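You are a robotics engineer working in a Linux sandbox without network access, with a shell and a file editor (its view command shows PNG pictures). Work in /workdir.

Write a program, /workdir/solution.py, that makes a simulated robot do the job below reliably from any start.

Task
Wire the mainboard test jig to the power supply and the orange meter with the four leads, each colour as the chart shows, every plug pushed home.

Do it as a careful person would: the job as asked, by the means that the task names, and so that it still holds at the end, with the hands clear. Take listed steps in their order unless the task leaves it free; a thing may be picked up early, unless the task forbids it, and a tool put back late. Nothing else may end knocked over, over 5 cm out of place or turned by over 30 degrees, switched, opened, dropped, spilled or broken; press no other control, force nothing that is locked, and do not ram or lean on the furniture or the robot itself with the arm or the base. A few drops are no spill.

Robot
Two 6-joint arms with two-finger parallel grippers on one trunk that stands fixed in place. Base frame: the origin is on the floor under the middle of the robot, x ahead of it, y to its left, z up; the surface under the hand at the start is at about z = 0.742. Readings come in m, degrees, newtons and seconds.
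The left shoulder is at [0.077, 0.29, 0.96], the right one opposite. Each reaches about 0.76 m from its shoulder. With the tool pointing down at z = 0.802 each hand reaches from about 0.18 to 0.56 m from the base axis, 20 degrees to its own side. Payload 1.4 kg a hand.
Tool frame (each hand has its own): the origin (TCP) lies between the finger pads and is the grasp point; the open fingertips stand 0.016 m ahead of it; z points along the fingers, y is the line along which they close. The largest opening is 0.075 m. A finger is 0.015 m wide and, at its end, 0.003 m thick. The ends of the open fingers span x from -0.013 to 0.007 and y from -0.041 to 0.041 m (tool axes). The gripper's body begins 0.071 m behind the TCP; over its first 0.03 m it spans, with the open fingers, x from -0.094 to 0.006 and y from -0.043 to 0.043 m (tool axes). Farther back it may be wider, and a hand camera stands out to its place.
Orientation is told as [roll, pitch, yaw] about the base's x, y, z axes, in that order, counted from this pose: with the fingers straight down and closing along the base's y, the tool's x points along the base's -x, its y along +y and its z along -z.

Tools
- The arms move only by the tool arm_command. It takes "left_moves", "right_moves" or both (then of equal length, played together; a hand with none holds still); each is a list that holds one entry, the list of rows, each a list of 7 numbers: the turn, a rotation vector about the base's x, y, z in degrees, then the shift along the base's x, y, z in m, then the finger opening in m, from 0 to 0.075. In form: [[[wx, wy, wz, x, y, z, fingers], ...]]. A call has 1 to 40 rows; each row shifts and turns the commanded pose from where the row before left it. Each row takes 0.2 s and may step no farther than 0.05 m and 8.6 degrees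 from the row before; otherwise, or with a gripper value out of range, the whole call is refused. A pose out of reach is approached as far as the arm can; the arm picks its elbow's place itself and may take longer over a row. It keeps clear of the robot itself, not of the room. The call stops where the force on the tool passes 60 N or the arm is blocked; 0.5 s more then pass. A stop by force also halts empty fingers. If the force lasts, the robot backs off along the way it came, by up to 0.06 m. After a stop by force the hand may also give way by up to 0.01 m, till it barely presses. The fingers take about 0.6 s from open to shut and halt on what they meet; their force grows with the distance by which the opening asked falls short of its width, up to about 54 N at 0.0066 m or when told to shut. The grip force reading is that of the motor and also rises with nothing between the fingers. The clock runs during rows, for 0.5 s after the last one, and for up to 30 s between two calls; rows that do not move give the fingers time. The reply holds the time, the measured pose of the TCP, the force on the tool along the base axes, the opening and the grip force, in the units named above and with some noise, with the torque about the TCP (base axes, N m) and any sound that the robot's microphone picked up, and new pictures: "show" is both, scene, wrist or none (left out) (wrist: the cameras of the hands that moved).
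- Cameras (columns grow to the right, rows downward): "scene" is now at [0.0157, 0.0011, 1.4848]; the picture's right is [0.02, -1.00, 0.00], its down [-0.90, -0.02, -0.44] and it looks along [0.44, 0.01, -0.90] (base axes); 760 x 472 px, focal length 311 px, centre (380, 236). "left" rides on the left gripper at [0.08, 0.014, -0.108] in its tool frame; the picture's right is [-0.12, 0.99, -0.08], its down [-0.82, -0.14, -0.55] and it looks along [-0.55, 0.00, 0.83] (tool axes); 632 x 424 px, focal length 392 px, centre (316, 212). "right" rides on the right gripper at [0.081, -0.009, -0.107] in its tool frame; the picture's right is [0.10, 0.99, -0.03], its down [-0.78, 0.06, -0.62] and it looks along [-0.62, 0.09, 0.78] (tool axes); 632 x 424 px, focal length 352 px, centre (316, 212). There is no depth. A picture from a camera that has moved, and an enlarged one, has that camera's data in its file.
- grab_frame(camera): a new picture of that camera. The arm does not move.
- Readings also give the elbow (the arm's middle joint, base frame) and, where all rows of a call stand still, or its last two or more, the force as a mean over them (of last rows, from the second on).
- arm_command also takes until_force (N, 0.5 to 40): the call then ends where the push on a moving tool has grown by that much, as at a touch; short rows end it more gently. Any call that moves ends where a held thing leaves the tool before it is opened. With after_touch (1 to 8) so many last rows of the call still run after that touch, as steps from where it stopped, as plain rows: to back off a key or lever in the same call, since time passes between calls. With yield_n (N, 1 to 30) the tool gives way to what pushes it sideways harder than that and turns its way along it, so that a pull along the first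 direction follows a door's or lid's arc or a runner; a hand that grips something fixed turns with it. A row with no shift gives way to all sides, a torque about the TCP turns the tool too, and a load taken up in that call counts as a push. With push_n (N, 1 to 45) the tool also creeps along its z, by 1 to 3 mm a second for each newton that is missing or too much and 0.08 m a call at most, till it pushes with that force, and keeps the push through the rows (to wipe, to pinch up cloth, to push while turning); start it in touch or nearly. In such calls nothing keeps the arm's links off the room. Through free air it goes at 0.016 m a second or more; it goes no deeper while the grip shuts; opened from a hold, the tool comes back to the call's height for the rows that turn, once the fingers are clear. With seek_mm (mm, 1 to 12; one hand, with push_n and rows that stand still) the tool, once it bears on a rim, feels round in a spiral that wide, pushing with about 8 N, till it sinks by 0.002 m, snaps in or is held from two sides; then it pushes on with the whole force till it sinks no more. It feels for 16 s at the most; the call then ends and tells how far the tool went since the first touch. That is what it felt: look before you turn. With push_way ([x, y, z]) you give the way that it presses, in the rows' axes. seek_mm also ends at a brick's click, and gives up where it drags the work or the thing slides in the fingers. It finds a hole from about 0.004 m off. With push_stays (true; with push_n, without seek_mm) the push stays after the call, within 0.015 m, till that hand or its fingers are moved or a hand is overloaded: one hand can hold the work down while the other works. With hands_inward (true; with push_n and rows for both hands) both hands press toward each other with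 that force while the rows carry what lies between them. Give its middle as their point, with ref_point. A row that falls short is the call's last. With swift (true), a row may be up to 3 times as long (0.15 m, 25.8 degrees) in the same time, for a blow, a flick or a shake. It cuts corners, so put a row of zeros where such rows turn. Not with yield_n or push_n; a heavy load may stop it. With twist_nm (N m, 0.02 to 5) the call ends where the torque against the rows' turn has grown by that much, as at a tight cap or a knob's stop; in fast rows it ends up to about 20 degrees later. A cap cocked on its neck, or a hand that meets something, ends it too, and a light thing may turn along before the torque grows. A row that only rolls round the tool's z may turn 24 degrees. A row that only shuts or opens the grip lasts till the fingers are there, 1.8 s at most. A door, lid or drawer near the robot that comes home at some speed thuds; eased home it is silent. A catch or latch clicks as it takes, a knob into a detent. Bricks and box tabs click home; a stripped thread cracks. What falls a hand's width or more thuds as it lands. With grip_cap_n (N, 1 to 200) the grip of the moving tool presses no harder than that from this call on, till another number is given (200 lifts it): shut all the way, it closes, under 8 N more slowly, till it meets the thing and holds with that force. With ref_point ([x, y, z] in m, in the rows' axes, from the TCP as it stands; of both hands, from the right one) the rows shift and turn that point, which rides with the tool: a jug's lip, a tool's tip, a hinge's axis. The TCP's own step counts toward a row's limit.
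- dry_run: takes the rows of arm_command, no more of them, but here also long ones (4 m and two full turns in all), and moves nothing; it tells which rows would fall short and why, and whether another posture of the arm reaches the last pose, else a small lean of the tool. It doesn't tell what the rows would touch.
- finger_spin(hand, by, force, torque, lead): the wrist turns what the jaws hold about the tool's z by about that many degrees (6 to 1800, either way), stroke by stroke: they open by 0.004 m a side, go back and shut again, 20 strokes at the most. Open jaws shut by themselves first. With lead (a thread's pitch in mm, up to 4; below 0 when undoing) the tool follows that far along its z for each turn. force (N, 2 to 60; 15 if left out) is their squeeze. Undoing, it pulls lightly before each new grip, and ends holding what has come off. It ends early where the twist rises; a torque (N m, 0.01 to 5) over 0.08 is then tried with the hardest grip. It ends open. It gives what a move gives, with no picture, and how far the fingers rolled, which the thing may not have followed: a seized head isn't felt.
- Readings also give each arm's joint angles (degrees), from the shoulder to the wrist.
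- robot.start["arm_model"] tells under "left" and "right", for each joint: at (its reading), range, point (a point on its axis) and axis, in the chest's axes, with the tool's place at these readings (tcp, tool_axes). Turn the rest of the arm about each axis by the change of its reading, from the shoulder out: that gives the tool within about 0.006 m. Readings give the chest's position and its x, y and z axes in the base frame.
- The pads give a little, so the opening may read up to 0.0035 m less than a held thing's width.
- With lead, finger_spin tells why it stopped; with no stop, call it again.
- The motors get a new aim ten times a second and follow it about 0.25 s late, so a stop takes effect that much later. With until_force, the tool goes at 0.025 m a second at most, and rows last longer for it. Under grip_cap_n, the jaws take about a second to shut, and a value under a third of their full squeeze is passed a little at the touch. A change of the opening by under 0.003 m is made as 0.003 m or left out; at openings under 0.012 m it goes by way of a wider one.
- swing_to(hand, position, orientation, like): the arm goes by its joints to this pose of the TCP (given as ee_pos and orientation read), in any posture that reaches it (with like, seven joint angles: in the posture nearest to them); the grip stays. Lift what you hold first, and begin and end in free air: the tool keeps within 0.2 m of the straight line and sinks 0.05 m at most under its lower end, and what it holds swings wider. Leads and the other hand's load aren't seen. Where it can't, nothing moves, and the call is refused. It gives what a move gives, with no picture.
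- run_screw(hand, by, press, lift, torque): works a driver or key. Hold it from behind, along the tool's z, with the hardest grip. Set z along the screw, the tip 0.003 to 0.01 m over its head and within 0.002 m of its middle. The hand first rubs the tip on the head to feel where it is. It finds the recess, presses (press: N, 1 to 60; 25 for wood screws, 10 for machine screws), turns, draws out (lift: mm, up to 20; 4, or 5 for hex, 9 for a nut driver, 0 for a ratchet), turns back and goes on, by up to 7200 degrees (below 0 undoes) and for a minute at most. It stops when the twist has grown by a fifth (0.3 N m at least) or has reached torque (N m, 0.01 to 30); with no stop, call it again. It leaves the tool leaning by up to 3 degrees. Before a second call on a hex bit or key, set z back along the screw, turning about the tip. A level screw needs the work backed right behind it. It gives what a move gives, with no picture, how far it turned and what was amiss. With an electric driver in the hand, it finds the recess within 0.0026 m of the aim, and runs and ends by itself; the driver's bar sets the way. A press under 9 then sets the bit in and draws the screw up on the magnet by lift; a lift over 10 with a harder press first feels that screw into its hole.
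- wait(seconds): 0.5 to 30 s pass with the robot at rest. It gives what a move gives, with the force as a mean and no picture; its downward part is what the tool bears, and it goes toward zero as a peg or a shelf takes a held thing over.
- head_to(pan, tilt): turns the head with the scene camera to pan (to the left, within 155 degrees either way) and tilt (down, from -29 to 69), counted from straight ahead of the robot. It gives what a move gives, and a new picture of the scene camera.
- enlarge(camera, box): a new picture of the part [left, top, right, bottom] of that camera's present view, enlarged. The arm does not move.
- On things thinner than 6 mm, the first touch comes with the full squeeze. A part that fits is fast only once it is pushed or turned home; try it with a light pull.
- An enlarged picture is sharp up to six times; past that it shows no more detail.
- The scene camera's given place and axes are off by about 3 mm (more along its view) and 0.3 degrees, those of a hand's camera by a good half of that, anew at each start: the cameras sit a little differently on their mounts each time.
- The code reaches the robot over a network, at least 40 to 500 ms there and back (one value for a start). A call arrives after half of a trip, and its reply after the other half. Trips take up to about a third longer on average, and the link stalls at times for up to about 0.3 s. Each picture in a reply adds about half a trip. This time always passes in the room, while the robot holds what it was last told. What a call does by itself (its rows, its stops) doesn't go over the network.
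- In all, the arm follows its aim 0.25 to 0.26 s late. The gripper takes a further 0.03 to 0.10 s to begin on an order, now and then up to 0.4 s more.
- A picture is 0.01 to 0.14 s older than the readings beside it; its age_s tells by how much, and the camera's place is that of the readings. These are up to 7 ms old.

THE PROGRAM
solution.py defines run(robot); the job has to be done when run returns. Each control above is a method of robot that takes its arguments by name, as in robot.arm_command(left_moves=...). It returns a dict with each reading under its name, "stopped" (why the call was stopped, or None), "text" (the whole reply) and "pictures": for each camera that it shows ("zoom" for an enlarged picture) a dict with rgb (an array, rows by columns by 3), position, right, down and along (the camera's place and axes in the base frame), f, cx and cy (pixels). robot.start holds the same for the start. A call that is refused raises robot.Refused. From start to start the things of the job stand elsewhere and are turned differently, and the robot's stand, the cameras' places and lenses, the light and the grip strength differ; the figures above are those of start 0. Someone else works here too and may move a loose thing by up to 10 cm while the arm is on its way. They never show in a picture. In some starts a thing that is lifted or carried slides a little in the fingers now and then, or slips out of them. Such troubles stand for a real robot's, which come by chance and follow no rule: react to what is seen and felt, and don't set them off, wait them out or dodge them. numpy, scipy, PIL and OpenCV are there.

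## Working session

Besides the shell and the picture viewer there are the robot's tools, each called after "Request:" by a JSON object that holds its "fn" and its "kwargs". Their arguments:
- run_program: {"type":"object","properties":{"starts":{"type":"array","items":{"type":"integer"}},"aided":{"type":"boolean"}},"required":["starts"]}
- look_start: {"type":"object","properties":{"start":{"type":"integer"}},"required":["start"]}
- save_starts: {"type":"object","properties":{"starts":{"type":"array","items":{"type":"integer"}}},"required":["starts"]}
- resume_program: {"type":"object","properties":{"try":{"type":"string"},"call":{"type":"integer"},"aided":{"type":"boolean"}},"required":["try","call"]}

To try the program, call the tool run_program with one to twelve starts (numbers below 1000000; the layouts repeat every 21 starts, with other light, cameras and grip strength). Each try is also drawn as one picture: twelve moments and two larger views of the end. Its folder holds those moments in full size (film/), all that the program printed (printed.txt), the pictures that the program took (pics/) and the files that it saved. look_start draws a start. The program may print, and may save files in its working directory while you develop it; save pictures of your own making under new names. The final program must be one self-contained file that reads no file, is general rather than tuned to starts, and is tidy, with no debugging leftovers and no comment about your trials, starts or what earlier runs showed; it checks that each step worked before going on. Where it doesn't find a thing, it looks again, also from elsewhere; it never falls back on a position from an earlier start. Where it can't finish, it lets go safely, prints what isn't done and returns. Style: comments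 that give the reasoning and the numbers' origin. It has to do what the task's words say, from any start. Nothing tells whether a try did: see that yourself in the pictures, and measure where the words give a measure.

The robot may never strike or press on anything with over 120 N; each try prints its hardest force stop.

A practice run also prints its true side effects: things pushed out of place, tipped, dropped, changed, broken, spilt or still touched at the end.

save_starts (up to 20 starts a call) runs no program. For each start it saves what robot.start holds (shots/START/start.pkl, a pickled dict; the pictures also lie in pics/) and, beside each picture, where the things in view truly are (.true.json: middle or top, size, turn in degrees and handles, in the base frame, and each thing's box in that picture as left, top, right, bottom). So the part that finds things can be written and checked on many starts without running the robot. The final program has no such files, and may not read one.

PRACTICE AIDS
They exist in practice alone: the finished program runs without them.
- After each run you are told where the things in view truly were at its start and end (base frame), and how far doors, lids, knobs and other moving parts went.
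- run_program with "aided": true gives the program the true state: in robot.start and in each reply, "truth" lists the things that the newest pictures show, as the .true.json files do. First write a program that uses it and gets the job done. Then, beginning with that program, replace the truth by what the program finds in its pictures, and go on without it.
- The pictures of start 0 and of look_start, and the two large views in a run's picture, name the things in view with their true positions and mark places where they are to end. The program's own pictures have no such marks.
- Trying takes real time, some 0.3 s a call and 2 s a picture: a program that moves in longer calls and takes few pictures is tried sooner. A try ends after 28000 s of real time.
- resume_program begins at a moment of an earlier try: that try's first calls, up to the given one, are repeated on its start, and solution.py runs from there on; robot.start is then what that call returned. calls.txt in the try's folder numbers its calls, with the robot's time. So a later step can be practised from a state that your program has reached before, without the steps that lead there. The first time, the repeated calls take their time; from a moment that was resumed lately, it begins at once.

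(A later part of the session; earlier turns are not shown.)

```bash
cd /workdir && cat src/f_plan.py src/g_calib.py src/h_hold.py
```

```text
# ---------------------------------------------------------------- keeping clear

FINGERTIPS = 16 * MM * UP        # in the tool's frame


def hand_shape(opening):
    """Spheres (tool frame) that cover the gripper, measured from its outline in pictures.

    Their radii include a margin that grows away from the fingertips, as the effect of a wrong lean does."""
    depths = np.array([16, 10, 3, -4, -12, -20, -28, -36, -43, -50]) * MM
    heels = np.interp(-depths, np.array([-16, 33.5, 43.5, 49]) * MM, np.array([-5.5, -54.5, -74.5, -94]) * MM)
    thicknesses = np.interp(-depths, np.array([-16, 3, 20, 35, 50]) * MM, np.array([3, 7, 13, 20, 28]) * MM)
    spheres = [(x, side * (opening / 2 + thickness), z, 0)
               for z, heel, thickness in zip(depths, heels, thicknesses)
               for x in np.linspace(heel, 6 * MM, 2 + int(-heel / 0.016)) for side in (-1, 1)]
    spheres += zip(*grid(np.linspace(-0.094, 0.006, 4), np.linspace(-0.045, 0.045, 4), [-0.055, -0.085], [0]))
    spheres += [(-0.044, 0, z, 0.028) for z in (-0.11, -0.14)]                          # motors
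    spheres += [(0.02, 0, -0.122, 0.002), (0.055, 0, -0.122, 0.002), (0.087, 0, -0.12, 0.008)]    # camera and stalk
    spheres = np.array(spheres)
    return spheres[:, :3], spheres[:, 3] + 0.06 * norm(spheres[:, :3] - FINGERTIPS)


class Pilot:
    """Finds and takes ways for one arm that touch nothing."""

    def __init__(self, arm, bench):
        self.arm, self.bench = arm, bench
        self.random = np.random.default_rng(0)
        self.colour = None          # of the lead that is being worked on
        self.hold = None            # the tool's frame within the plug's, while the fingers are shut on that lead

    def obstacles(self):
        frame, foot = self.bench.frame, self.arm.foot
        plugs = [Box(Frame.level(plug.middle, plug.azimuth), [-0.02, -0.006, -0.006], [0.015, 0.006, 0.006])
                 for plug in self.bench.plugs if plug.score and plug.colour != self.colour]
        return self.bench.devices() + plugs + [
            Box(frame, [-2, -2, -1], [2, 2, 0]),                    # bench top
            Box(frame, [-2, 0.165, 0], [2, 2, 2]),                  # back wall
            Box(frame, [-2, -2, 0], [-0.6, 2, 2]),                  # side wall with the door and its lever
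            Box(frame, [-2, -0.02, 0.56], [2, 2, 2]),               # shelves
            Box(self.bench.chart.frame, [-0.215, 0, -0.1], [0.215, 0.35, 0.005]),
            Box(BASE, BASE_PLATE.low, BASE_PLATE.high + 0.018),     # with the gap that the robot keeps from itself
            Box(BASE, [-0.2, -0.07, 0], [0.02, 0.07, 2]),           # mast and head
            Box(Frame.level(foot, 0), [-0.06, -0.06, -0.2], [0.07, 0.06, 0.05])]        # own shoulder

    def spheres(self, q, opening):
        """For each row of joint angles, the centres of spheres that cover the hand, a held pin and the forearm."""
        centres, radii = hand_shape(opening)
        if self.hold:
            centres = np.vstack([centres, self.hold.local([PLUG_LENGTH / 2 + PIN_LENGTH, 0, 0])])
            radii = np.r_[radii, 2 * MM]
        tool, tcp = self.arm.pose(q)
        joints, axes, _, _ = self.arm.chain(q)
        motor = joints[:, 4] - 0.065 * axes[:, 4]       # it stands out along the wrist's yaw axis
        limb = np.stack([*np.linspace(joints[:, 2], joints[:, 3], 6), joints[:, 4], motor], 1)
        return np.concatenate([tcp[:, None] + centres @ np.swapaxes(tool, 1, 2), limb], 1), np.r_[radii, [0.05] * 8]

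    def clearance(self, q, opening):
        """The gap between the arm and the obstacles. If a held lead's other end is in, its slack counts as a gap too."""
        centres, radii = self.spheres(q, opening)
        gaps = [(box.distance(centres) - radii).min(1) for box in self.obstacles()]
        if self.hold:
            gaps.append(self.bench.slack(self.colour, self.arm.pose(q)[1]))
        return np.min(gaps, axis=0)

    def room(self, q, opening):
        """Like `clearance`, but -1 for poses within 3 degrees of a joint's limit."""
        room, reached = np.full(len(q), -1.0), self.arm.slack(q) > 3 * DEG
        if reached.any():
            room[reached] = self.clearance(q[reached], opening)
        return room

    def altitude(self, q):
        """The height of the arm's lowest point over the bench."""
        centres, radii = self.spheres(q, self.arm.opening)
        return (centres[..., 2] - radii).min(1) - self.bench.height

    def postures(self, points, low, high):
        """Tool axes for an arm that is turned toward each point, drawn from a range of the hand's pitch (180 is
        straight down) and the wrist's yaw and roll, in degrees."""
        pitch, yaw, roll = self.random.uniform(low, high, (len(points), 3)).T * DEG
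        return self.arm.chain(np.c_[azimuth_of(points - self.arm.foot), pitch, 0 * yaw, 0 * yaw, yaw, roll]).tool

    def leg(self, start, end):
        """Joint angles on which the TCP goes straight while the tool turns as the joints would turn it."""
        _, _, tool, tcp = self.arm.chain(np.linspace(start, end, 3 + int(np.abs(end - start).max() / (4 * DEG))))
        return self.arm.angles(tool, np.linspace(tcp[0], tcp[-1], len(tcp)))[1:]

    def go(self, goal, margin=0.02):
        """Go straight if that is free, else by way of a point that is sought ever farther from the middle."""
        arm, start = self.arm, self.arm.q
        ends = np.array([start, goal])
        margin = min(margin, self.clearance(ends, arm.opening).min() - 2 * MM)
        floor = min(ARCH_HEIGHT, *self.altitude(ends)) - 0.02
        for spread in np.linspace(0, 1, 150):
            middle = arm.chain(ends).tcp.mean(0) + spread * self.random.normal([0, 0, 0.1], [0.12, 0.12, 0.06])
            via = arm.angles(arm.chain(ends.mean(0) + spread * self.random.normal(0, 0.4, 6)).tool, middle)
            path = np.vstack([self.leg(start, via), self.leg(via, goal)])
            if (np.abs(np.diff(path, axis=0)).max() < 12 * DEG and
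                    arm.slack(path).min() > min(0, arm.slack(start) - DEG) and
                    self.altitude(path).min() > floor and self.clearance(path, arm.opening).min() > margin):
                return arm.move(path)
        raise Failed(f'no free way was found for the {arm.side} arm')

    def raised(self, q):
        """The pose straight over q that is above the arches of the leads, or as near to that as there is room."""
        tool, tcp = self.arm.pose(q)
        rises = np.linspace(0, max(ARCH_HEIGHT - self.altitude(q[None])[0], 0), 10)
        poses = self.arm.solve(tool, tcp + np.outer(rises, UP))
        room = self.room(poses, self.arm.opening)
        return poses[np.argmin(np.r_[room[1:] > np.clip(room[0] - 2 * MM, 0, 0.01), False])]

    def hop(self, goal):
        """Go up, over and down: a cable that is met from above gives way, but one met from the side is dragged along."""
        for pose in (self.raised(self.arm.q), self.raised(goal)):
            if min(np.abs(pose - self.arm.q).max(), np.abs(pose - goal).max()) > 2 * DEG:
                self.go(pose)
        self.go(goal)


# ---------------------------------------------------------------- calibration

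def calibrate_mount(arm):
    """Shift the hand camera's place so that it sees the open fingertips, dark against the wall, where they are."""
    tool = arm.frame()
    # A tip's rounded end lies 1.6 mm outside the pad's face.
    tips = tool.world([[5 * MM, side * (arm.read('grip_width') / 2 + 1.6 * MM), 16 * MM] for side in (-1, 1)])
    rays = []
    for tip in tips:
        view = arm.look(tip, 1200)[-1]
        grey = cv2.GaussianBlur(cv2.cvtColor(view.rgb, cv2.COLOR_RGB2GRAY), (0, 0), 1)
        per_mm = view.focal * MM / norm(tip - view.frame.origin)
        near = pixels_of(np.ones_like(grey))
        near = near[norm(near - view.pixel(tip)) < 8 * per_mm]
        shades = grey[near[:, 1], near[:, 0]]
        finger = near[shades <= (np.percentile(shades, 1) + np.median(shades)) / 2]
        from_end = finger @ unit(view.pixel(tip - MM * tool.axes[:, 0]) - view.pixel(tip))
        rays.append(view.ray(finger[from_end < from_end.min() + 1.2 * per_mm].mean(0)))
    shift = least_squares(lambda x: np.cross((tips - view.frame.origin) / MM - x, rays).ravel(), np.zeros(3)).x * MM
    print('mount', shift @ tool.axes * 1e3)
    if norm(shift) < 12 * MM:       # more than that is no mounting error but something dark behind the fingers
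        arm.mount = Frame(arm.mount.origin + shift @ tool.axes, arm.mount.axes)


def features(views, patch):
    """SIFT features of a flat surface seen square on: their places, angles and descriptors."""
    grey = cv2.cvtColor(rectify(views, patch), cv2.COLOR_RGB2GRAY)
    keys, descriptors = cv2.SIFT_create(contrastThreshold=0.02).detectAndCompute(grey, None)
    return patch.world(np.reshape([key.pt for key in keys], (-1, 2))), [key.angle * DEG for key in keys], descriptors


def match(view, patch, reference):
    """Pixels of `view` that show the reference features of a patch, and those features' places."""
    margin = np.array([-0.04, 0.04])        # an uncalibrated hand camera is off by up to this much
    low, high = patch.frame.local(patch.world([[0, patch.shape[0]], [patch.shape[1], 0]]))
    points, angles, descriptors = features([view], Patch(patch.frame, [low[0], high[0]] + margin,
                                                         [low[1], high[1]] + margin, patch.pitch))
    places, known_angles, known = reference
    if min(len(points), len(places)) > 10:
        pairs = [(a.queryIdx, a.trainIdx) for a, b in cv2.BFMatcher().knnMatch(descriptors, known, 2)
                 if a.distance < 0.85 * b.distance and
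                 abs(wrapped(angles[a.queryIdx] - known_angles[a.trainIdx])) < 25 * DEG]
        if len(pairs) > 10:
            seen, meant = np.transpose(pairs)
            _, agree = cv2.findHomography(patch.pixel(points[seen]), patch.pixel(places[meant]), cv2.RANSAC, 3)
            agree = agree[:, 0] > 0
            if agree.sum() > 10:
                return view.pixel(points[seen[agree]]), places[meant[agree]]
    return np.zeros((0, 2)), np.zeros((0, 3))


def viewpoints(pilot, count=14):
    """Poses, as unlike each other as can be found, from which the hand camera has the jig or the meter in view."""
    arm, bench, random = pilot.arm, pilot.bench, pilot.random
    sockets = [bench.sockets[name].panel for name in SOCKET_NAMES[3:]]
    targets = random.choice([panel.world([0, 0.06, 0]) for panel in sockets], 4000)
    tool = pilot.postures(targets, [110, -30, -100], [210, 30, 100])
    # The fingers fill the picture's lower half, so the target is put 25 degrees off the tool's axis.
    sight = arm.mount.origin + np.outer(random.uniform(0.2, 0.28, len(targets)), turn([0, 1, 0], -25 * DEG) @ UP)
    q = arm.solve(tool, targets - apply(tool, sight))
    q = q[pilot.room(q, arm.WIDEST) > 0.035]
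    chosen = [arm.PARK]
    for _ in range(count):
        chosen.append(q[norm(q[:, None] - chosen).min(1).argmax()])
    return sorted(chosen[1:], key=lambda pose: pose[5])


def calibrate(pilots, bench):
    """Fit both arms' errors and the bench's height so that all cameras agree on the flat, printed surfaces."""
    scale, meter = bench.scale, bench.sockets['meter COM'].panel
    surfaces = [Patch(bench.plane(scale * JIG_HEIGHT), (-0.135, 0.135), (-0.028, 0.014), 0.5 * MM),
                Patch(meter, (-0.035, 0.035), (-0.012, 0.118), 0.5 * MM),
                Patch(bench.plane(scale * 35 * MM), (-0.105, 0.105), (0.03, 0.1), 0.5 * MM),     # the mainboard
                bench.chart]
    views = bench.photograph(np.vstack([patch.points()[::20, ::20].reshape(-1, 3) for patch in surfaces]))
    references = [features(views, patch) for patch in surfaces]
    shots = []
    for _ in range(2):
        for index, pilot in enumerate(pilots):
            for goal in viewpoints(pilot):
                try:
                    pilot.go(goal, margin=0.035)
                except Failed as trouble:
                    print(f'Leaving out a viewpoint: {trouble}.')
                    continue
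                view = pilot.arm.look()[0]
                pixels, places = zip(*[match(view, *surface) for surface in zip(surfaces, references)])
                surface = np.repeat(range(len(surfaces)), [len(found) for found in pixels])
                shots.append((index, pilot.arm.q, view, np.vstack(pixels), np.vstack(places), surface))
            pilot.go(pilot.arm.PARK, margin=0.035)
        useful = np.bincount([shot[0] for shot in shots if len(shot[3])], minlength=2)
        if useful.min() >= 7 and fit_errors([pilot.arm for pilot in pilots], bench, shots):
            return
    raise Failed('the cameras could not be brought to agree')


def fit_errors(arms, bench, shots):
    """Each feature lies on its ray from the scene camera. The unknowns are the arms' errors and how far along the rays the
    surfaces lie: all of them together, each of the meter, the mainboard and the chart, and the chart's two slopes."""
    spread = np.r_[ERROR_SPREAD, ERROR_SPREAD, 0.012, 0.003, 0.003, 0.02, 0.02, 0.05]

    def unpack(x):
        x = x * spread
        return ERROR_MEAN + x[:-6].reshape(2, -1), x[-6:]

    def misses(x):
        errors, (stretch, *own, sideways, upward) = unpack(x)
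        poses = [arm.pose(np.array([shot[1] for shot in shots]), error) for arm, error in zip(arms, errors)]
        result = []
        for i, (index, _, view, pixels, places, surface) in enumerate(shots):
            slopes = (surface == 3) * (bench.chart.frame.local(places)[:, :2] @ [sideways, upward] - 0.2 * upward)
            places = places + (places - bench.eye) * (stretch + np.r_[0, own][surface] + slopes)[:, None]
            view.frame = Frame(poses[index][1][i], poses[index][0][i]) @ arms[index].mount
            result.append(view.pixel(places) - pixels)
        return np.vstack(result)

    # The model holds to about a pixel, so a picture counts as 10 such measurements at most.
    share = np.concatenate([np.full(len(shot[3]), 10 / (len(shot[3]) + 20)) for shot in shots])
    x = np.zeros(len(spread))
    for tolerance in (50, 8, 3):
        weights = np.sqrt(share / (1 + (norm(misses(x)) / tolerance) ** 2))[:, None]
        x = least_squares(lambda x: np.r_[(weights * misses(x)).ravel(), x], x, method='lm', ftol=1e-4).x
    errors, (stretch, *rest) = unpack(x)
    print('cal', np.median(norm(misses(x))), stretch, np.array(rest), np.round(x, 1))
    if np.median(norm(misses(x))) > 3:
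        return False
    for arm, error in zip(arms, errors):
        arm.error = error
    bench.height += stretch * (bench.height - bench.eye[2])
    return True


# ---------------------------------------------------------------- ways of holding and inserting a plug

JAW_GAP = 26 * MM           # the opening round a 12 mm plug: more than the arm errs by, and little room is taken
HOVER = 0.06                # the height from which the hand comes straight down, and to which it lifts

# `pin` is the frame of a plug that is home: its origin is the body's middle, and x points into the socket.
Insertion = namedtuple('Insertion', 'cost pilot hold pin')


def hold_at(lean, camera_ahead, back, thickness):
    """The tool's frame within that of a thing that lies on the bench (x toward its pin, z up).

    The fingers lean toward the pin, and their tips rest on the bench, `back` behind the thing's middle."""
    axes = turn([0, 1, 0], -lean) @ np.diag([1.0, -1, -1] if camera_ahead else [-1.0, 1, -1])
    tips = np.array([[-12.5, 0, 16], [0, 0, 16], [6, 0, 16]]) * MM @ axes.T      # heel, middle and toe of a fingertip
    return Frame([-back - tips[1, 0], 0, -tips[:, 2].min() - thickness / 2], axes)


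def insertions(pilot, name, toward):
    """For each hold with which this arm can bring a plug home in the socket, the best roll about the pin.

    `toward` is the direction in which the cable will leave."""
    arm, bench, panel = pilot.arm, pilot.bench, pilot.bench.sockets[name].panel
    # Leaning farther, the gripper's heel (29 degrees) or its camera (50) would meet the bench at the pick.
    leans = [(lean, True) for lean in range(29, -8, -6)] + [(lean, False) for lean in range(50, -1, -10)]
    rolls = np.arange(-180, 180, 4) * DEG
    pins = panel.axes @ turn(UP, rolls) @ np.transpose([[0, 0, -1], [-1, 0, 0], [0, 1, 0]])
    home = panel.world(bench.scale * PLUG_LENGTH / 2 * UP)
    spare = np.array([6, 6, 18, 20, 20, 12]) * DEG      # by this much the joints are aimed farther for the push
    options = []
    for lean, camera_ahead in leans:
        hold = hold_at(lean * DEG, camera_ahead, (4 if 'supply' in name else 1) * MM, bench.scale * PLUG_WIDTH)
        poses = [arm.solve(pins @ hold.axes, home + pins @ (hold.origin - [out, 0, 0]))
                 for out in (0, PIN_LENGTH + 12 * MM)]
        room = np.min([pilot.room(q, PLUG_WIDTH + 3 * MM) for q in poses], axis=0)
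        # Wanted are room, a straight wrist, range to spare, and that the cable falls away from the hand.
        cost = (np.maximum(8 * MM - room, 0) / (6 * MM)) ** 2 + poses[0][:, 4] ** 2
        cost += (np.minimum(arm.slack(poses[0], spare), 0) / (8 * DEG)) ** 2
        if 'supply' in name:        # the camera should face the panel
            cost += 0.5 * rolls ** 2 + 1.5 * camera_ahead
        else:
            cost += 0.4 * (1 - pins @ hold.axes[:, 2] @ toward)
        best = cost.argmin()
        if room[best] > -10 * MM:
            options.append(Insertion(cost[best], pilot, hold, Frame(home, pins[best])))
    return options


def can_take(pilot, hold, middles, azimuths):
    """Which of these lying plugs the hand can come down on with that hold."""
    axes = turn(UP, azimuths)
    poses = [pilot.arm.solve(axes @ hold.axes, middles + axes @ hold.origin + height * UP) for height in (6 * MM, HOVER)]
    return np.min([pilot.room(q, JAW_GAP) for q in poses], axis=0) > 0
```

```bash
cd /workdir && cat src/i_skill.py
```

```text
# ---------------------------------------------------------------- handling

# The finger openings that go with a good grip. A plug is square, and may be caught by its faces or by its edges.
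PLUG_READS, CABLE_READS = (9 * MM, 15.5 * MM), (0.4 * MM, 5 * MM)
BEND = 0.55     # mm per N by which the fingers stay behind where the motors read them when they press sideways
INWARD = np.array([1.0, 0, 0])
TOUCH = 2.5 * INWARD        # half of what makes the supply slide


def descend(pilot, grasp, lowest):
    """Lower the hand to a height over the grasp, or until it is held up; returns the height that it has come to."""
    arm = pilot.arm
    pilot.hop(arm.reach(grasp.moved(HOVER * UP)))
    arm.approach([grasp.moved(height * MM * UP) for height in (42, 30, 21, 15)])
    for aim in np.arange(11 * MM, lowest - MM, -3 * MM):
        arm.press([grasp.moved(aim * UP)])
        height = (arm.frame().origin - grasp.origin)[2]
        if height > aim + 2 * MM:
            break
    print('  touch', round(aim * 1e3), ((arm.frame().origin - grasp.origin) * 1e3).round(1), arm.read('wrist_force'))
    arm.press([grasp.moved((height - MM) * UP)])
    return height


def pick(pilot, plug, hold, widths):
    """Take a lead with that hold. The fingertips are set on the bench, which fixes the height of the grip."""
    arm, grasp = pilot.arm, Frame.level(plug.middle, plug.azimuth) @ hold
    arm.opening = JAW_GAP
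    if descend(pilot, grasp, -4 * MM) < 7 * MM:     # they may stand on a cable, but on nothing thicker
        pilot.hold = hold
        arm.grip(0)
    width = arm.read('grip_width')
    print('  grip', width, ((arm.frame().origin - grasp.origin) * 1e3).round(1), arm.read('wrist_force'))
    with_cable = width > 13 * MM and pilot.bench.crowding(plug.colour, plug.middle, plug.azimuth, PLUG_WIDTH) > 8
    if with_cable or not widths[0] < width < widths[1]:
        arm.grip(JAW_GAP)
        pilot.hold = None
    arm.press([grasp.moved(share * HOVER * UP) for share in (0.3, 0.6, 1)])
    if not pilot.hold:
        raise Failed(f'the fingers stayed {width / MM:.1f} mm apart and did not get the {plug.colour} lead')


def lay_down(pilot, place):
    """Lay the held plug on the bench in the pose `place`."""
    grasp = place @ pilot.hold
    descend(pilot, grasp, 2 * MM)
    pilot.arm.grip(JAW_GAP)
    pilot.hold = None
    pilot.arm.press([grasp.moved(share * HOVER * UP) for share in (0.3, 0.6, 1)])


def dangle(pilot, top):
    """Hold the lead so that its cable hangs down from that point, or as near to it as the arm can."""
    arm, random, count = pilot.arm, pilot.random, 6000
    misses = random.normal(0, 1, (count, 3)) * random.uniform(0, 0.3, (count, 1)) ** 2
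    tool = pilot.postures(top + misses, [30, -50, -110], [170, 50, 110])
    bend = apply(tool, pilot.hold.local([-0.055, 0, 0]))        # the cable turns down this far behind the held plug
    q = arm.solve(tool, top + misses - bend)
    # With the fingers raised, the cable would fall back over the hand.
    cost = 30 * norm(misses) + 15 * bend[:, 2] + 2 * np.maximum(tool[:, 2, 2], 0) + 0.5 * norm((q - arm.q)[:, 3:])
    cost += 200 * np.maximum(0.03 - pilot.room(q, PLUG_WIDTH), 0)
    best = cost.argmin()
    print('  dangle', pilot.bench.frame.local(top).round(2), misses[best].round(2), bend[best].round(2), np.degrees(q[best]).round(), tool[best, 2, 2].round(2))
    pilot.go(q[best])


def shove(pilots, spots):
    """Lead the shut fingertips along a level line of points, leaning as there is the most room. False if no arm can."""
    for pilot in pilots:
        arm, tools = pilot.arm, pilot.postures(np.tile(spots[0], (2000, 1)), [130, -35, -110], [220, 35, 110])
        above, first, last = (arm.solve(tools, spot - tools @ FINGERTIPS)
                              for spot in (spots[0] + HOVER * UP, spots[0], spots[-1]))
        room = np.where(arm.slack(last) > 5 * DEG, np.minimum(pilot.room(above, 0), pilot.room(first, 0)), -1)
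        if room.max() > 0:
            poses = [Frame(spot - tools[room.argmax()] @ FINGERTIPS, tools[room.argmax()]) for spot in spots]
            arm.opening = 0
            pilot.hop(above[room.argmax()])
            arm.approach([poses[0].moved(share * HOVER * UP) for share in (0.6, 0.3)])
            halfway = poses[len(poses) // 2]
            arm.press(poses + [halfway, halfway.moved(HOVER * UP)])
            return True
    return False


def turn_supply(pilots, angle):
    """Turn the supply about its rear by pushing the top of its side, near the front."""
    bench = pilots[0].bench
    width, _, height = bench.scale * SUPPLY_SIZE
    # Under the 4 N that it takes, the fingertips stay 0.02 m behind their aim.
    pushes = np.linspace(-0.02, 0.02 + (SUPPLY_PIVOT[1] - 0.02) * abs(angle), 8)
    if not shove(pilots, [bench.supply.world([np.sign(angle) * (push - width / 2), 0.02, height - 0.02])
                          for push in pushes]):
        raise Failed('neither arm can turn the supply')


def rake(pilots, plug):
    """Draw a plug out into the open by its sleeve, body or pin: shut fingers get in where open ones do not."""
    bench, random = pilots[0].bench, pilots[0].random
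    lines = [plug.middle + along * MM * heading(plug.azimuth) - 2 * MM * UP +
             np.outer(np.linspace(-gap * MM, 0.09, 8), heading(plug.azimuth + way * DEG))
             for along, gap in ((-22, 12), (0, 16), (22, 12)) for way in (-120, -90, -60, 60, 90, 120)]
    lines.sort(key=lambda line: -bench.free_ground(plug.colour, line).sum() * random.uniform(0.7, 1))
    if not any(shove(pilots, line) for line in lines[:9]):
        raise Failed(f'no way was found to get at the {plug.colour} plug')


def sight_socket(insertion, name):
    """The socket's hole as the hand camera sees it, from a pose as near to the insertion's as shows it well."""
    pilot = insertion.pilot
    arm, bench, socket = pilot.arm, pilot.bench, pilot.bench.sockets[name]
    turns = pilot.random.normal(0, 1, (3000, 3)) * pilot.random.uniform(0, 0.9, (3000, 1))
    tool = Rotation.from_rotvec(turns).as_matrix() @ (insertion.pin @ insertion.hold).axes
    # 21 degrees off the tool's axis and 8 to one side, the view passes both the picture's edge and the held plug.
    aside = pilot.random.choice([-8, 8], len(tool)) * DEG
    sight = turn([0, 1, 0], -21 * DEG) @ turn([1, 0, 0], aside) @ UP
    distance = pilot.random.uniform(0.16, 0.26, len(tool))
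    q = arm.solve(tool, socket.panel.origin - apply(tool, arm.mount.origin * [1, 0, 1] + distance[:, None] * sight))
    squareness = -apply(tool, sight) @ socket.panel.axes[:, 2]
    cost = norm(turns) + 2 * distance + 10 * np.maximum(0.45 - squareness, 0) - 0.5 * squareness
    cost += 100 * np.maximum(0.012 - pilot.room(q, PLUG_WIDTH), 0)
    patch = Patch(socket.panel, (-0.02, 0.02), (-0.02, 0.02), 0.4 * MM)
    for _ in range(2):
        best = cost.argmin()
        pilot.go(q[best])
        views = arm.look(socket.panel.origin, 1200)
        for ring in find_rings(views, patch, bench.scale * RING_RADIUS):
            miss, ray = ring.point - socket.panel.origin, unit(ring.point - views[0].frame.origin)
            print('  ring', ring.colour, round(ring.score, 2), (miss * 1e3).round(1), ((miss - ray * (miss @ ray)) * 1e3).round(1))
            if ring.colour == socket.colour and ring.score > 0.45 and norm(miss) < 12 * MM:
                return ring.point - ray * (miss @ ray)      # along the ray the picture tells nothing
        cost[aside == aside[best]] += 1
    return None


class Pin:
    """The pin of a held plug at its socket.

    Its tip's place is counted in mm from the hole as seen: inward, across the fingers, and the way the fingers point."""

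    def __init__(self, insertion, hole):
        self.pilot, self.arm = insertion.pilot, insertion.pilot.arm
        self.tip = insertion.hold.local([self.pilot.bench.scale * (PLUG_LENGTH / 2 + PIN_LENGTH), 0, 0])
        self.tool = (insertion.pin @ insertion.hold).axes
        inward = insertion.pin.axes[:, 0]
        across = unit(np.cross(self.tool[:, 2], inward))
        self.hole = Frame(hole, np.transpose([inward, across, np.cross(inward, across)]))
        self.down = -UP @ self.hole.axes * (1 - INWARD)     # across the pin, so zero for an upright one
        self.snaps, self.surface = self.arm.link.snaps, 0

    def pose(self, place, roll=0):
        axes = turn(self.hole.axes[:, 0], roll * DEG) @ self.tool
        return Frame(self.hole.world(np.multiply(place, MM)) - axes @ self.tip, axes)

    def place(self):
        return self.hole.local(self.arm.frame().world(self.tip)) / MM

    def press(self, place, force=np.zeros(3), rolls=(0,)):
        self.arm.press([self.pose(place, roll) for roll in rolls], self.hole.axes @ force, self.tip)
        print('    press', np.round(place, 1), '%g' % round(force[0], 1), '%g' % round(norm(force[1:]), 1), self.place().round(1), (np.array(self.arm.read('wrist_force')) @ self.hole.axes).round(0))
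        return self.place()

    def snapped(self):
        return self.arm.link.snaps > self.snaps

    def land(self, lane, along):
        """Set the tip on the panel, which is where it stays behind its aim and a light push gets it no farther.

        It comes from high enough up that the joints' friction, worth up to 8 mm, is all taken up on the way."""
        self.arm.press([self.pose([depth, lane, along]) for depth in (-24, -15)])
        self.arm.approach([self.pose([depth, lane, along]) for depth in (-12, -9, -6.5)])
        for depth in range(-4, 15, 2):
            self.surface = self.press([depth, lane, along])[0]
            if depth > self.surface + 2.5 and self.press([self.surface, lane, along], TOUCH)[0] < self.surface + 1.5:
                return
        self.press([-24, lane, along])
        raise Failed('the pin met no panel')

    def sweep(self, lane, along):
        """Slide the tip over the panel; True if it seems to be caught.

        The tip slides the way the fingers point, which drives a caught pin in rather than out."""
        self.land(lane, along)
        aim, place, trail = np.array([self.surface, lane, along]), self.place(), []
        while True:
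            before, place = place, self.press(aim, TOUCH)
            lag = aim[2] - place[2]
            trail.append([place[0], lag])
            self.surface, drag = np.median(trail[:-2] or trail, axis=0)
            if (place[0] - self.surface > 1.5 and lag - drag > 2.5) or lag > 10:
                return True
            if place[2] - 0.6 * lag > 8:        # the arm bends, so the tip drags still farther behind than is read
                return False
            steer = 0.25 * np.clip(place[2] - before[2], 0, 2) * (lane - place[1])
            aim[1:] = np.clip(aim[1] + steer, lane - 3, lane + 3), aim[2] + 2

    def twists(self, span):
        """Rolls (degrees) that turn the plug to and fro through that span, or as much of it as there is room for."""
        rolls = np.arange(-span, span + 1, 2)
        q = np.array([self.arm.reach(self.pose([12, 0, 0], roll)) for roll in rolls])
        room, middle = self.pilot.room(q, PLUG_WIDTH), len(rolls) // 2
        blocked = (room < min(room[middle] - 2 * MM, 0)) & (np.abs(rolls) > 6)
        free = sorted(rolls[~blocked & (blocked.cumsum() == blocked.cumsum()[middle])], key=abs)[:middle + 1]
        ends = [0, max(free), min(free), 0]
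        return np.concatenate([np.linspace(a, b, 2 + abs(b - a) // 7)[1:] for a, b in zip(ends, ends[1:])])

    def push(self, span):
        """Push ever harder until the plug snaps or it is plain that it will not. True if the pin is in the hole.

        The socket's spring takes up to about 20 N, but the supply slides under 5. So a level pin also bears down,
        the more so if the supply gives way. Twisting takes away the friction that this causes in the socket."""
        mouth = place = tip = self.place()
        down, fingers = self.down, self.tool[:, 2] @ self.hole.axes
        force, share, rolls = 5, 0.8, self.twists(span)
        print('    rolls', rolls.min(), rolls.max())
        for count in range(60):
            load = force * INWARD + min(share * force, 28) * down
            gone = place - mouth
            place = self.press(mouth + gone * INWARD + (gone @ down) * down, load, rolls)
            before, tip = tip, place - BEND * (load - (load @ fingers) * fingers)
            depth, gain, drop = tip[0] - self.surface, tip[0] - before[0], (tip - mouth) @ down
            # The first 7 mm of a socket are free, and it keeps a level pin from dropping.
            missed = (count > 1 and place[0] - self.surface < 4.5) or (drop > 5 and depth < 7)
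            if self.snapped() or missed or force > 32 or drop > 9:
                break
            if depth > 13 and gain > 1:         # deeper than where a plug snaps: the supply is sliding
                share = min(share + 0.15, 1.4)
            force *= np.interp(gain, [0, 2.5, 5], [1.25, 1, 0.9])
        self.press(tip, 1.5 * INWARD)
        return not missed

    def draw_back(self):
        """Bring the supply back by its plug if it has slid away. Lifting a little eases it and locks the pin."""
        place = self.place()
        slid = place[0] - self.surface - PIN_LENGTH / MM
        if slid > 15:
            for back in np.arange(0, slid + 8, 8):
                self.press(place - back * INWARD, -3 * self.down)
            for force in (6, 1.5):          # seat the plug again
                self.press(self.place(), force * (INWARD + self.down), self.twists(14))

    def regrip(self):
        """Let the plug straighten itself in case it is wedged, and take it farther back in case the fingers are
        what has met the panel."""
        place = self.place()
        self.arm.grip(self.arm.read('grip_width') + 8 * MM)
        self.tip = self.tip + 3 * MM * self.hole.axes[:, 0] @ self.tool
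        self.press(place)
        if self.arm.grip(0) < PLUG_READS[0]:
            self.let_go()
            raise Failed('the plug fell out of the socket')

    def let_go(self):
        self.arm.grip(self.arm.read('grip_width') + 8 * MM)
        self.pilot.hold = None
        hand = self.arm.frame()
        path = self.arm.solve(hand.axes, hand.world(np.outer([5, 12, 20, 30, 45, 60, 80, 100], -MM * UP)))
        free = self.pilot.room(path, self.arm.opening) > -5 * MM
        self.arm.move(path[:2 + np.argmin(np.r_[free[2:], False])])

    def enter(self, twist):
        """Search lane by lane. Where it was only friction that caught the tip, it is set down again farther on."""
        for lane in (0, 2.2, -2.2, 4.4, -4.4):      # a hole catches from about 1.7 mm off
            along, caught = -10, True
            while caught and along < 5:
                caught = self.sweep(lane, along)
                if self.snapped() or (caught and self.push(twist)):
                    return
                along = max(along + 2.5, self.place()[2] - 3)
                self.press([-24, *self.place()[1:]])
        raise Failed('the pin did not find the hole')

    def insert(self, twist):
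        """True if the plug went home; False if it is left in the socket short of that."""
        self.pilot.hop(self.arm.reach(self.pose([-24, 0, -10])))
        try:
            self.enter(twist)
            for _ in range(2):
                if not self.snapped():
                    self.regrip()
                    self.push(40)
            self.draw_back()
        except Failed as trouble:
            # A plug that is in has to be left there: pulling at it would lift the meter out of its cradle.
            if not self.pilot.hold or self.place()[0] < self.surface + 5:
                raise
            print(f'Leaving the plug as it is: {trouble}.')
        self.let_go()
        return self.snapped()
```

```bash
cd /workdir && cat src/j_job.py; cat dev/devlib.py dev/d6.py
```

```text
# ---------------------------------------------------------------- the job


# `lifts` are the places over which a loose lead is to be held up. `options` are the good ways into the socket, and
# `insertion` is the one to take, or None if the plug is first to be laid ready for them.
Task = namedtuple('Task', 'cost name plug lifts options insertion')


class Job:
    def __init__(self, robot):
        self.link = Link(robot)
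        self.bench = Bench(self.link)
        self.pilots = [Pilot(Arm(self.link, side), self.bench) for side in ('left', 'right')]
        self.random = np.random.default_rng(0)
        self.wiring, self.tries = {}, dict.fromkeys(SOCKET_NAMES, 0)
        self.snapped = {}       # for each socket that has got its plug, whether that was heard to go home

    def look(self, points, focal, understand):
        """Take pictures of the points until they are understood, with the head turned another way each time."""
        for pan in (0, 20, -20):
            try:
                return understand(self.bench.photograph(points, focal, pan))
            except Failed as trouble:
                print(f'Looking again: {trouble}.')
        raise Failed('the pictures could not be made sense of')

    def prepare(self):
        bench = self.bench
        for pilot in self.pilots:
            pilot.arm.move([Arm.PARK])
            calibrate_mount(pilot.arm)
        ahead = np.transpose(grid(np.arange(0.2, 0.76, 0.05), np.arange(-0.55, 0.56, 0.05), [bench.height]))
        self.look(ahead, 1150, bench.find_fixtures)
        self.wiring = self.look(bench.chart.points()[::50, ::50], 700, bench.read_chart)
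        self.survey()
        calibrate(self.pilots, bench)
        self.look([bench.sockets[name].panel.origin for name in SOCKET_NAMES[3:]], 1150, bench.find_fixtures)
        self.survey()
        self.supply_at_first = bench.supply

    def survey(self):
        self.look(self.bench.ground().points()[::50, ::50], 1150, self.bench.survey)

    def partner(self, name):
        """The socket for the other end of the same lead."""
        return next(other for other in self.wiring if self.wiring[other] == self.wiring[name] and other != name)

    def side(self, name):
        """-1 for a socket whose lead goes to the supply on the left, 1 if it goes to the meter on the right."""
        return -1 if 'supply' in name + self.partner(name) else 1

    def open_sockets(self):
        """The sockets whose turn it is. The jig is screwed down and comes first; the light meter comes last,
        when little is left to do that could pull at it. A socket that keeps failing is put off, then given up."""
        def rank(name):
            return self.tries[name] // 6, ['jig', 'supply', 'meter'].index(name.split()[0])

        names = [name for name in self.wiring if name not in self.bench.wired and self.tries[name] < 12]
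        return [name for name in names if rank(name) == min(map(rank, names))]

    def trail(self, name):
        """Points from which a lead is to hang on its way to this socket, so that its lower plug comes to lie in the
        open on the lead's own side, with the cable straight and in front of the devices."""
        bench, colour = self.bench, self.wiring[name]
        places = self.random.uniform(MAT.low, MAT.high, (3000, 3)) * [1, 1, 0]
        spots = bench.frame.world(places[self.side(name) * places[:, 0] > 0.1])
        front = pierce(bench.sockets[name].panel.world([0, -0.11, 0]), UP, bench.frame)
        free = bench.free_ground(colour, np.linspace(spots, (spots + front) / 2, 10))
        cost = 5 * np.maximum(0.06 - free[0], 0) + np.maximum(0.03 - free, 0).mean(0)
        cost += np.abs(norm(spots - front) - 0.28) - 0.3 * np.abs(bench.frame.local(spots)[:, 0])
        cost += 3 * np.maximum(0.14 - norm(spots - bench.supply.origin), 0)     # its tall case would bar the hand
        spot = spots[cost.argmin()]
        return [spot + along * (front - spot) + height * LEAD_LENGTH * UP
                for along, height in ((0, 1.1), (0.1, 0.78), (0.75, 0.45))]

    def resting_place(self, pilot, hold, plug, options=()):
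        """A free pose near the plug's own in which this hold can lay it, and one of the insertions' take it again."""
        bench = self.bench
        places = self.random.uniform(MAT.low, MAT.high, (4000, 3))
        places[:, 2] = bench.frame.local(plug.middle)[2]
        middles, turns = bench.frame.world(places), self.random.normal(0, 0.9, len(places))
        azimuths, shifts = plug.azimuth + turns, middles - plug.middle
        # A plug that is led pin first draws its cable straight behind it, and then stays as it is laid.
        cost = 6 * norm(shifts - 0.05 * heading(azimuths)) + 0.4 * np.abs(turns)
        cost += 60 * np.maximum(0.04 - bench.free_ground(plug.colour, middles), 0)
        cost += 100 * np.maximum(0.03 - bench.slack(plug.colour, middles), 0)
        for some in np.argsort(cost)[:1500].reshape(-1, 50):
            some = some[can_take(pilot, hold, middles[some], azimuths[some])]
            for spring in (0, -20 * DEG, 20 * DEG) if options else ():
                some = some[np.any([can_take(option.pilot, option.hold, middles[some], azimuths[some] + spring)
                                    for option in options], axis=0)]
            if len(some):
                return cost[some[0]], Frame.level(middles[some[0]], azimuths[some[0]])
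        return np.inf, None

    def grips(self, plug):
        """Ways to take hold of a lead's end, as (cost, the plug as if its cable were straight, how far behind it)."""
        bench, course = self.bench, self.bench.course(plug)
        grips = [(bench.crowding(plug.colour, plug.middle, plug.azimuth, PLUG_WIDTH) / 30, plug, 0)] if plug.score else []
        seen = sample(bench.maps[plug.colour], bench.ground().pixel(course))
        lengths = np.cumsum(norm(np.diff(course, axis=0)))
        for i in range(15, len(course) - 15, 8):
            back, azimuth = lengths[i], azimuth_of(course[i - 15] - course[i + 15])
            if 0.035 < back < 0.19 and seen[i - 15:i + 15].mean() > 0.8:
                grips.append((1 + 15 * back + bench.crowding(plug.colour, course[i], azimuth, 4 * MM) / 30,
                              plug._replace(middle=course[i] + back * heading(azimuth), azimuth=azimuth), back))
        return grips

    def lay_ready(self, plug, options):
        """Move a plug that cannot be taken for its socket as it lies, by its body or else by its cable."""
        ways = [(cost + 0.01 * lean + 0.3 * self.random.random(), pilot, end, back,
                 hold_at(sign * lean * DEG, camera_ahead, back, self.bench.scale * PLUG_WIDTH))
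                for cost, end, back in self.grips(plug) for pilot in self.pilots for camera_ahead in (True, False)
                for sign, lean in ((1, 0), (1, 25), (-1, 25))]
        plans = []
        for cost, pilot, end, back, hold in sorted(ways, key=lambda way: way[0]):
            if len(plans) < 6 and can_take(pilot, hold, end.middle, [end.azimuth])[0]:
                more, place = self.resting_place(pilot, hold, end, options)
                plans.append((cost + more, pilot, end, back, hold, place))
        cost, pilot, end, back, hold, place = min(plans, key=lambda plan: plan[0], default=[None] * 6)
        if not place:
            print('  rake')
            return rake(self.pilots, plug)
        print('  stage', pilot.arm.side, round(cost, 2), back, self.bench.frame.local([end.middle, place.origin])[:, :2].ravel(), round(end.azimuth / DEG), round(azimuth_of(place.axes[:, 0]) / DEG))
        pick(pilot, end, hold, CABLE_READS if back else PLUG_READS)
        lay_down(pilot, place)

    def turn_to(self, colour):
        for pilot in self.pilots:
            pilot.colour = colour

    def options(self, name):
        """The good ways into a socket, the best first. Each failure makes the choice wider."""
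        self.turn_to(self.wiring[name])
        toward = unit(self.bench.sockets[self.partner(name)].panel.origin - self.bench.sockets[name].panel.origin)
        options = sorted((option for pilot in self.pilots for option in insertions(pilot, name, toward)),
                         key=lambda option: option.cost)
        return [option for option in options if option.cost < options[0].cost + 1 + 0.3 * self.tries[name]]

    def supply_turn(self, names):
        """By how much the supply has to be turned for a hand to get at these sockets. In all it stays within 22 degrees."""
        bench, supply, costs = self.bench, self.bench.supply, {}
        turned = azimuth_of(supply.axes[:, 0] @ self.supply_at_first.axes)
        for angle in np.array([0, -7, 7, -14, 14]) * DEG:
            if not costs or (costs[0] > 4 and abs(turned + angle) < 22 * DEG):
                bench.place_supply(supply @ Frame.level(SUPPLY_PIVOT, angle) @ Frame.level(-SUPPLY_PIVOT, 0))
                worst = max(min((option.cost for option in self.options(name)), default=20) for name in names)
                costs[angle] = worst + 2.5 * (angle != 0) + 4 * abs(angle)
        bench.place_supply(supply)
        return min(costs, key=costs.get)

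    def tasks(self, name):
        """What could be done next for this socket, one task for each loose plug of its colour."""
        bench, colour, options = self.bench, self.wiring[name], self.options(name)
        trail = [] if bench.anchors(colour) else self.trail(name)
        for plug in bench.plugs:
            if plug.colour == colour and options:
                course, free = bench.course(plug), bench.uncovered(plug)
                covered = 1 - len(free) / len(course)
                # Cables that lie on this one ride up on its far plug by a hand's length before they slide off,
                # and that should be well away from the bench's edge.
                x, y, _ = bench.frame.local(free[-1])
                top = bench.frame.world([x, np.clip(y, -0.14, -0.1), LEAD_LENGTH + 0.07 + 0.18 * (covered > 0)])
                lifts = trail and [top, *trail]
                crowding = bench.crowding(colour, plug.middle, plug.azimuth, PLUG_WIDTH)
                # The outer sockets of the jig go first, as the inner leads will arch past them.
                cost = (covered > 0) + 4 * covered + min(crowding / 30, 3) + 0.5 * self.tries[name]
                cost += name in ('jig GND', 'jig REF', 'meter V')
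                # A plug in front of the supply goes before another one is plugged in above it.
                cost -= 3 * ('supply' in name and norm(plug.middle - bench.supply.origin) < 0.08)
                print('   task', name, bench.frame.local(plug.middle)[:2].round(2), round(plug.azimuth / DEG), 'covered %.1f' % covered, 'crowd', crowding, round(cost, 1))
                yield Task(cost + (-1 if self.tries[name] % 4 == 3 else 2), name, plug, lifts, options, None)
                for option in options:
                    if (plug.score and crowding <= 20 + 10 * self.tries[name] and
                            can_take(option.pilot, option.hold, plug.middle, [plug.azimuth])[0]):
                        stretch = sum(max(norm((spot - option.pilot.arm.foot)[:2]) - 0.5, 0) for spot in lifts)
                        yield Task(cost + option.cost - options[0].cost + 10 * stretch, name, plug, lifts, options, option)

    def work_on(self, task):
        """Plug the task's socket, or else lay its plug ready for that."""
        bench, name, insertion = self.bench, task.name, task.insertion
        self.turn_to(task.plug.colour)
        print(name, task.plug.colour, bench.frame.local(task.plug.middle)[:2].round(2), insertion and (insertion.pilot.arm.side, round(insertion.cost, 1), insertion.hold.axes[0].round(2)))
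        if not insertion:
            return self.lay_ready(task.plug, task.options)
        pilot = insertion.pilot
        pick(pilot, task.plug, insertion.hold, PLUG_READS)
        # The leads lie woven together, and would hook into each other once both their ends were in. So a loose
        # one is peeled up, lifted free, and trailed down again on its own side on the way to the socket.
        for top in task.lifts:
            dangle(pilot, top)
        hole = sight_socket(insertion, name)
        if hole is None and 'supply' in name and self.tries[name] % 2:
            raise Failed('it was not seen where it had been')
        if pilot.arm.read('grip_width') < PLUG_READS[0]:
            raise Failed('the plug has slipped from the fingers')
        pin = Pin(insertion, bench.sockets[name].panel.origin if hole is None else hole)
        self.snapped[name] = pin.insert(twist=40 if 'supply' in name else 14)
        bench.wired[name] = task.plug.colour

    def put_down(self, pilot):
        """Lay what the hand holds on free ground nearby."""
        if pilot.arm.grip(0) < CABLE_READS[0]:
            pilot.hold = None
            return
        held = pilot.arm.frame() @ pilot.hold.inverse()
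        below = pierce(held.origin, UP, self.bench.ground().frame)
        plug = Plug(pilot.colour, below, azimuth_of(held.axes[:, 1]) - 90 * DEG, 1)
        _, place = self.resting_place(pilot, pilot.hold, plug)
        if not place:
            raise Failed(f'no place was found for the {pilot.colour} lead')
        lay_down(pilot, place)

    def clear_away(self):
        """Lay down whatever is held, and park. A hand that cannot lay its lead down lets go where it is."""
        for attempt, pilot in itertools.product(range(6), self.pilots):
            try:
                if pilot.hold and attempt < 3:
                    self.put_down(pilot)
                if pilot.arm.opening == 0:
                    pilot.arm.grip(JAW_GAP)
                pilot.hold = None
                if np.abs(pilot.arm.q - Arm.PARK).max() > 10 * DEG:
                    pilot.hop(Arm.PARK)
            except Failed as trouble:
                print(f'Clearing away: {trouble}.')

    def step(self):
        """Do the most promising thing for the sockets whose turn it is."""
        names = self.open_sockets()
        angle = 'supply' in names[0] and self.supply_turn(names)
        tasks = [] if angle else [task for name in names for task in self.tasks(name)]
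        task = min(tasks, key=lambda task: task.cost, default=None)
        name = task.name if task else names[0]
        self.tries[name] += 1
        try:
            if angle:
                print('turning supply', angle / DEG)
                turn_supply(self.pilots, angle)
            elif task:
                self.work_on(task)
            else:
                raise Failed('neither arm reaches it')
        except Failed as trouble:
            print(f'{name}: {trouble}.')
        self.clear_away()
        self.survey()

    def report(self):
        doubts = [f'{name} has no plug' if name not in self.bench.wired else
                  f'the plug in {name} was not heard to snap home' if not self.snapped[name] else
                  f'the plug in {name} was not seen at the end' if name in self.bench.unseen else None
                  for name in self.wiring] or ['the chart was not read']
        print(f"Not done: {'; '.join(filter(None, doubts))}." if any(doubts) else 'All eight plugs are home.')


def run(robot):
    job = Job(robot)
    try:
        job.prepare()
        while job.open_sockets():
            job.step()
    except Failed as trouble:
        print(f'Giving up: {trouble}.')
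    job.report()

import pickle,time,sys,types
np.set_printoptions(precision=4,suppress=True,linewidth=250,legacy='1.25')
class Rec:
    def __init__(s,robot): s.r=robot; s.log=[('start',{},s.strip(robot.start))]; s.Refused=robot.Refused; s.start=robot.start; s.last=robot.start; s.base=0
    def strip(s,r):
        r=dict(r); r['pictures']={c:{k:v for k,v in p.items() if k!='rgb'} for c,p in r.get('pictures',{}).items()}; return r
    def __getattr__(s,n):
        if n.startswith('__'): raise AttributeError(n)
        def f(**k):
            r=getattr(s.r,n)(**k); s.log.append((n,k,s.strip(r))); s.last=r
            if r.get('heard') or r.get('stopped'): print('  [%d] heard'%(len(s.log)-1+s.base),r.get('heard'),'stopped',r.get('stopped'))
            if 'out of reach' in r.get('text',''): print([l for l in r['text'].split(chr(10)) if 'reach' in l])
            return r
        return f
    def save(s): pickle.dump(s.log,open('log.pkl','wb'))
def _mod():
    m=types.ModuleType('solmod'); m.__dict__.update(globals()); m.__name__='solmod'; sys.modules['solmod']=m
    for v in list(globals().values()):
        if isinstance(v,type) and v.__module__==__name__: v.__module__='solmod'
    Link.__getstate__=lambda s:{'x':0}
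def keep(rb,name,state):
    _mod(); pickle.dump(state,open(name+'.pkl','wb')); print('KEPT',name,'at call',len(rb.log)-1+rb.base,'t',round(rb.last.get('time',0)),'cpu',round(time.process_time()))
def back(rb,path):
    _mod(); st=pickle.load(open(path,'rb')); st.link.robot=rb; st.link.readings=rb.start; st.link.snaps=0; return st
def true_plug(rb,near,cam='scene'):
    T=[t for t in rb.last.get('truth',[]) if 'plug' in t['name']]
    return min(T,key=lambda t:norm(t['centre']-near)) if T else None
def plug_of(b,col,i): return sorted([p for p in b.plugs if p.colour==col],key=lambda p:b.frame.local(p.middle)[0])[i]
def tp(rb,near,cam='scene'):
    r=rb.grab_frame(camera=cam); t=true_plug(rb,near)
    return t
RESUME=None
STEPS=26
def run(robot):
    global dangle
    rb=Rec(robot); d0=dangle; snaps=[0]
    def dangle(pilot,spot):
        d0(pilot,spot)
        if snaps[0]%4==0:
            r=rb.head_to(pan=0,tilt=45); im=r['pictures']['scene']['rgb']
            cv2.imwrite('hang_%d_%d.jpg'%(sum(job.tries.values()),snaps[0]%4),np.uint8(im)[...,::-1])
        snaps[0]+=1
    try:
        if RESUME: job=back(rb,RESUME[0]); rb.base=RESUME[1]
        else:
            job=Job(rb); job.prepare(); keep(rb,'s0',job)
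        for i in range(STEPS):
            if not job.open_sockets(): break
            job.step(); keep(rb,'s%d'%sum(job.tries.values()),job)
            if job.bench.unseen: print('UNSEEN',job.bench.unseen)
        job.report()
    except Exception:
        import traceback; print(traceback.format_exc()[-900:])
    finally:
        rb.save(); print(' '*3000)
```

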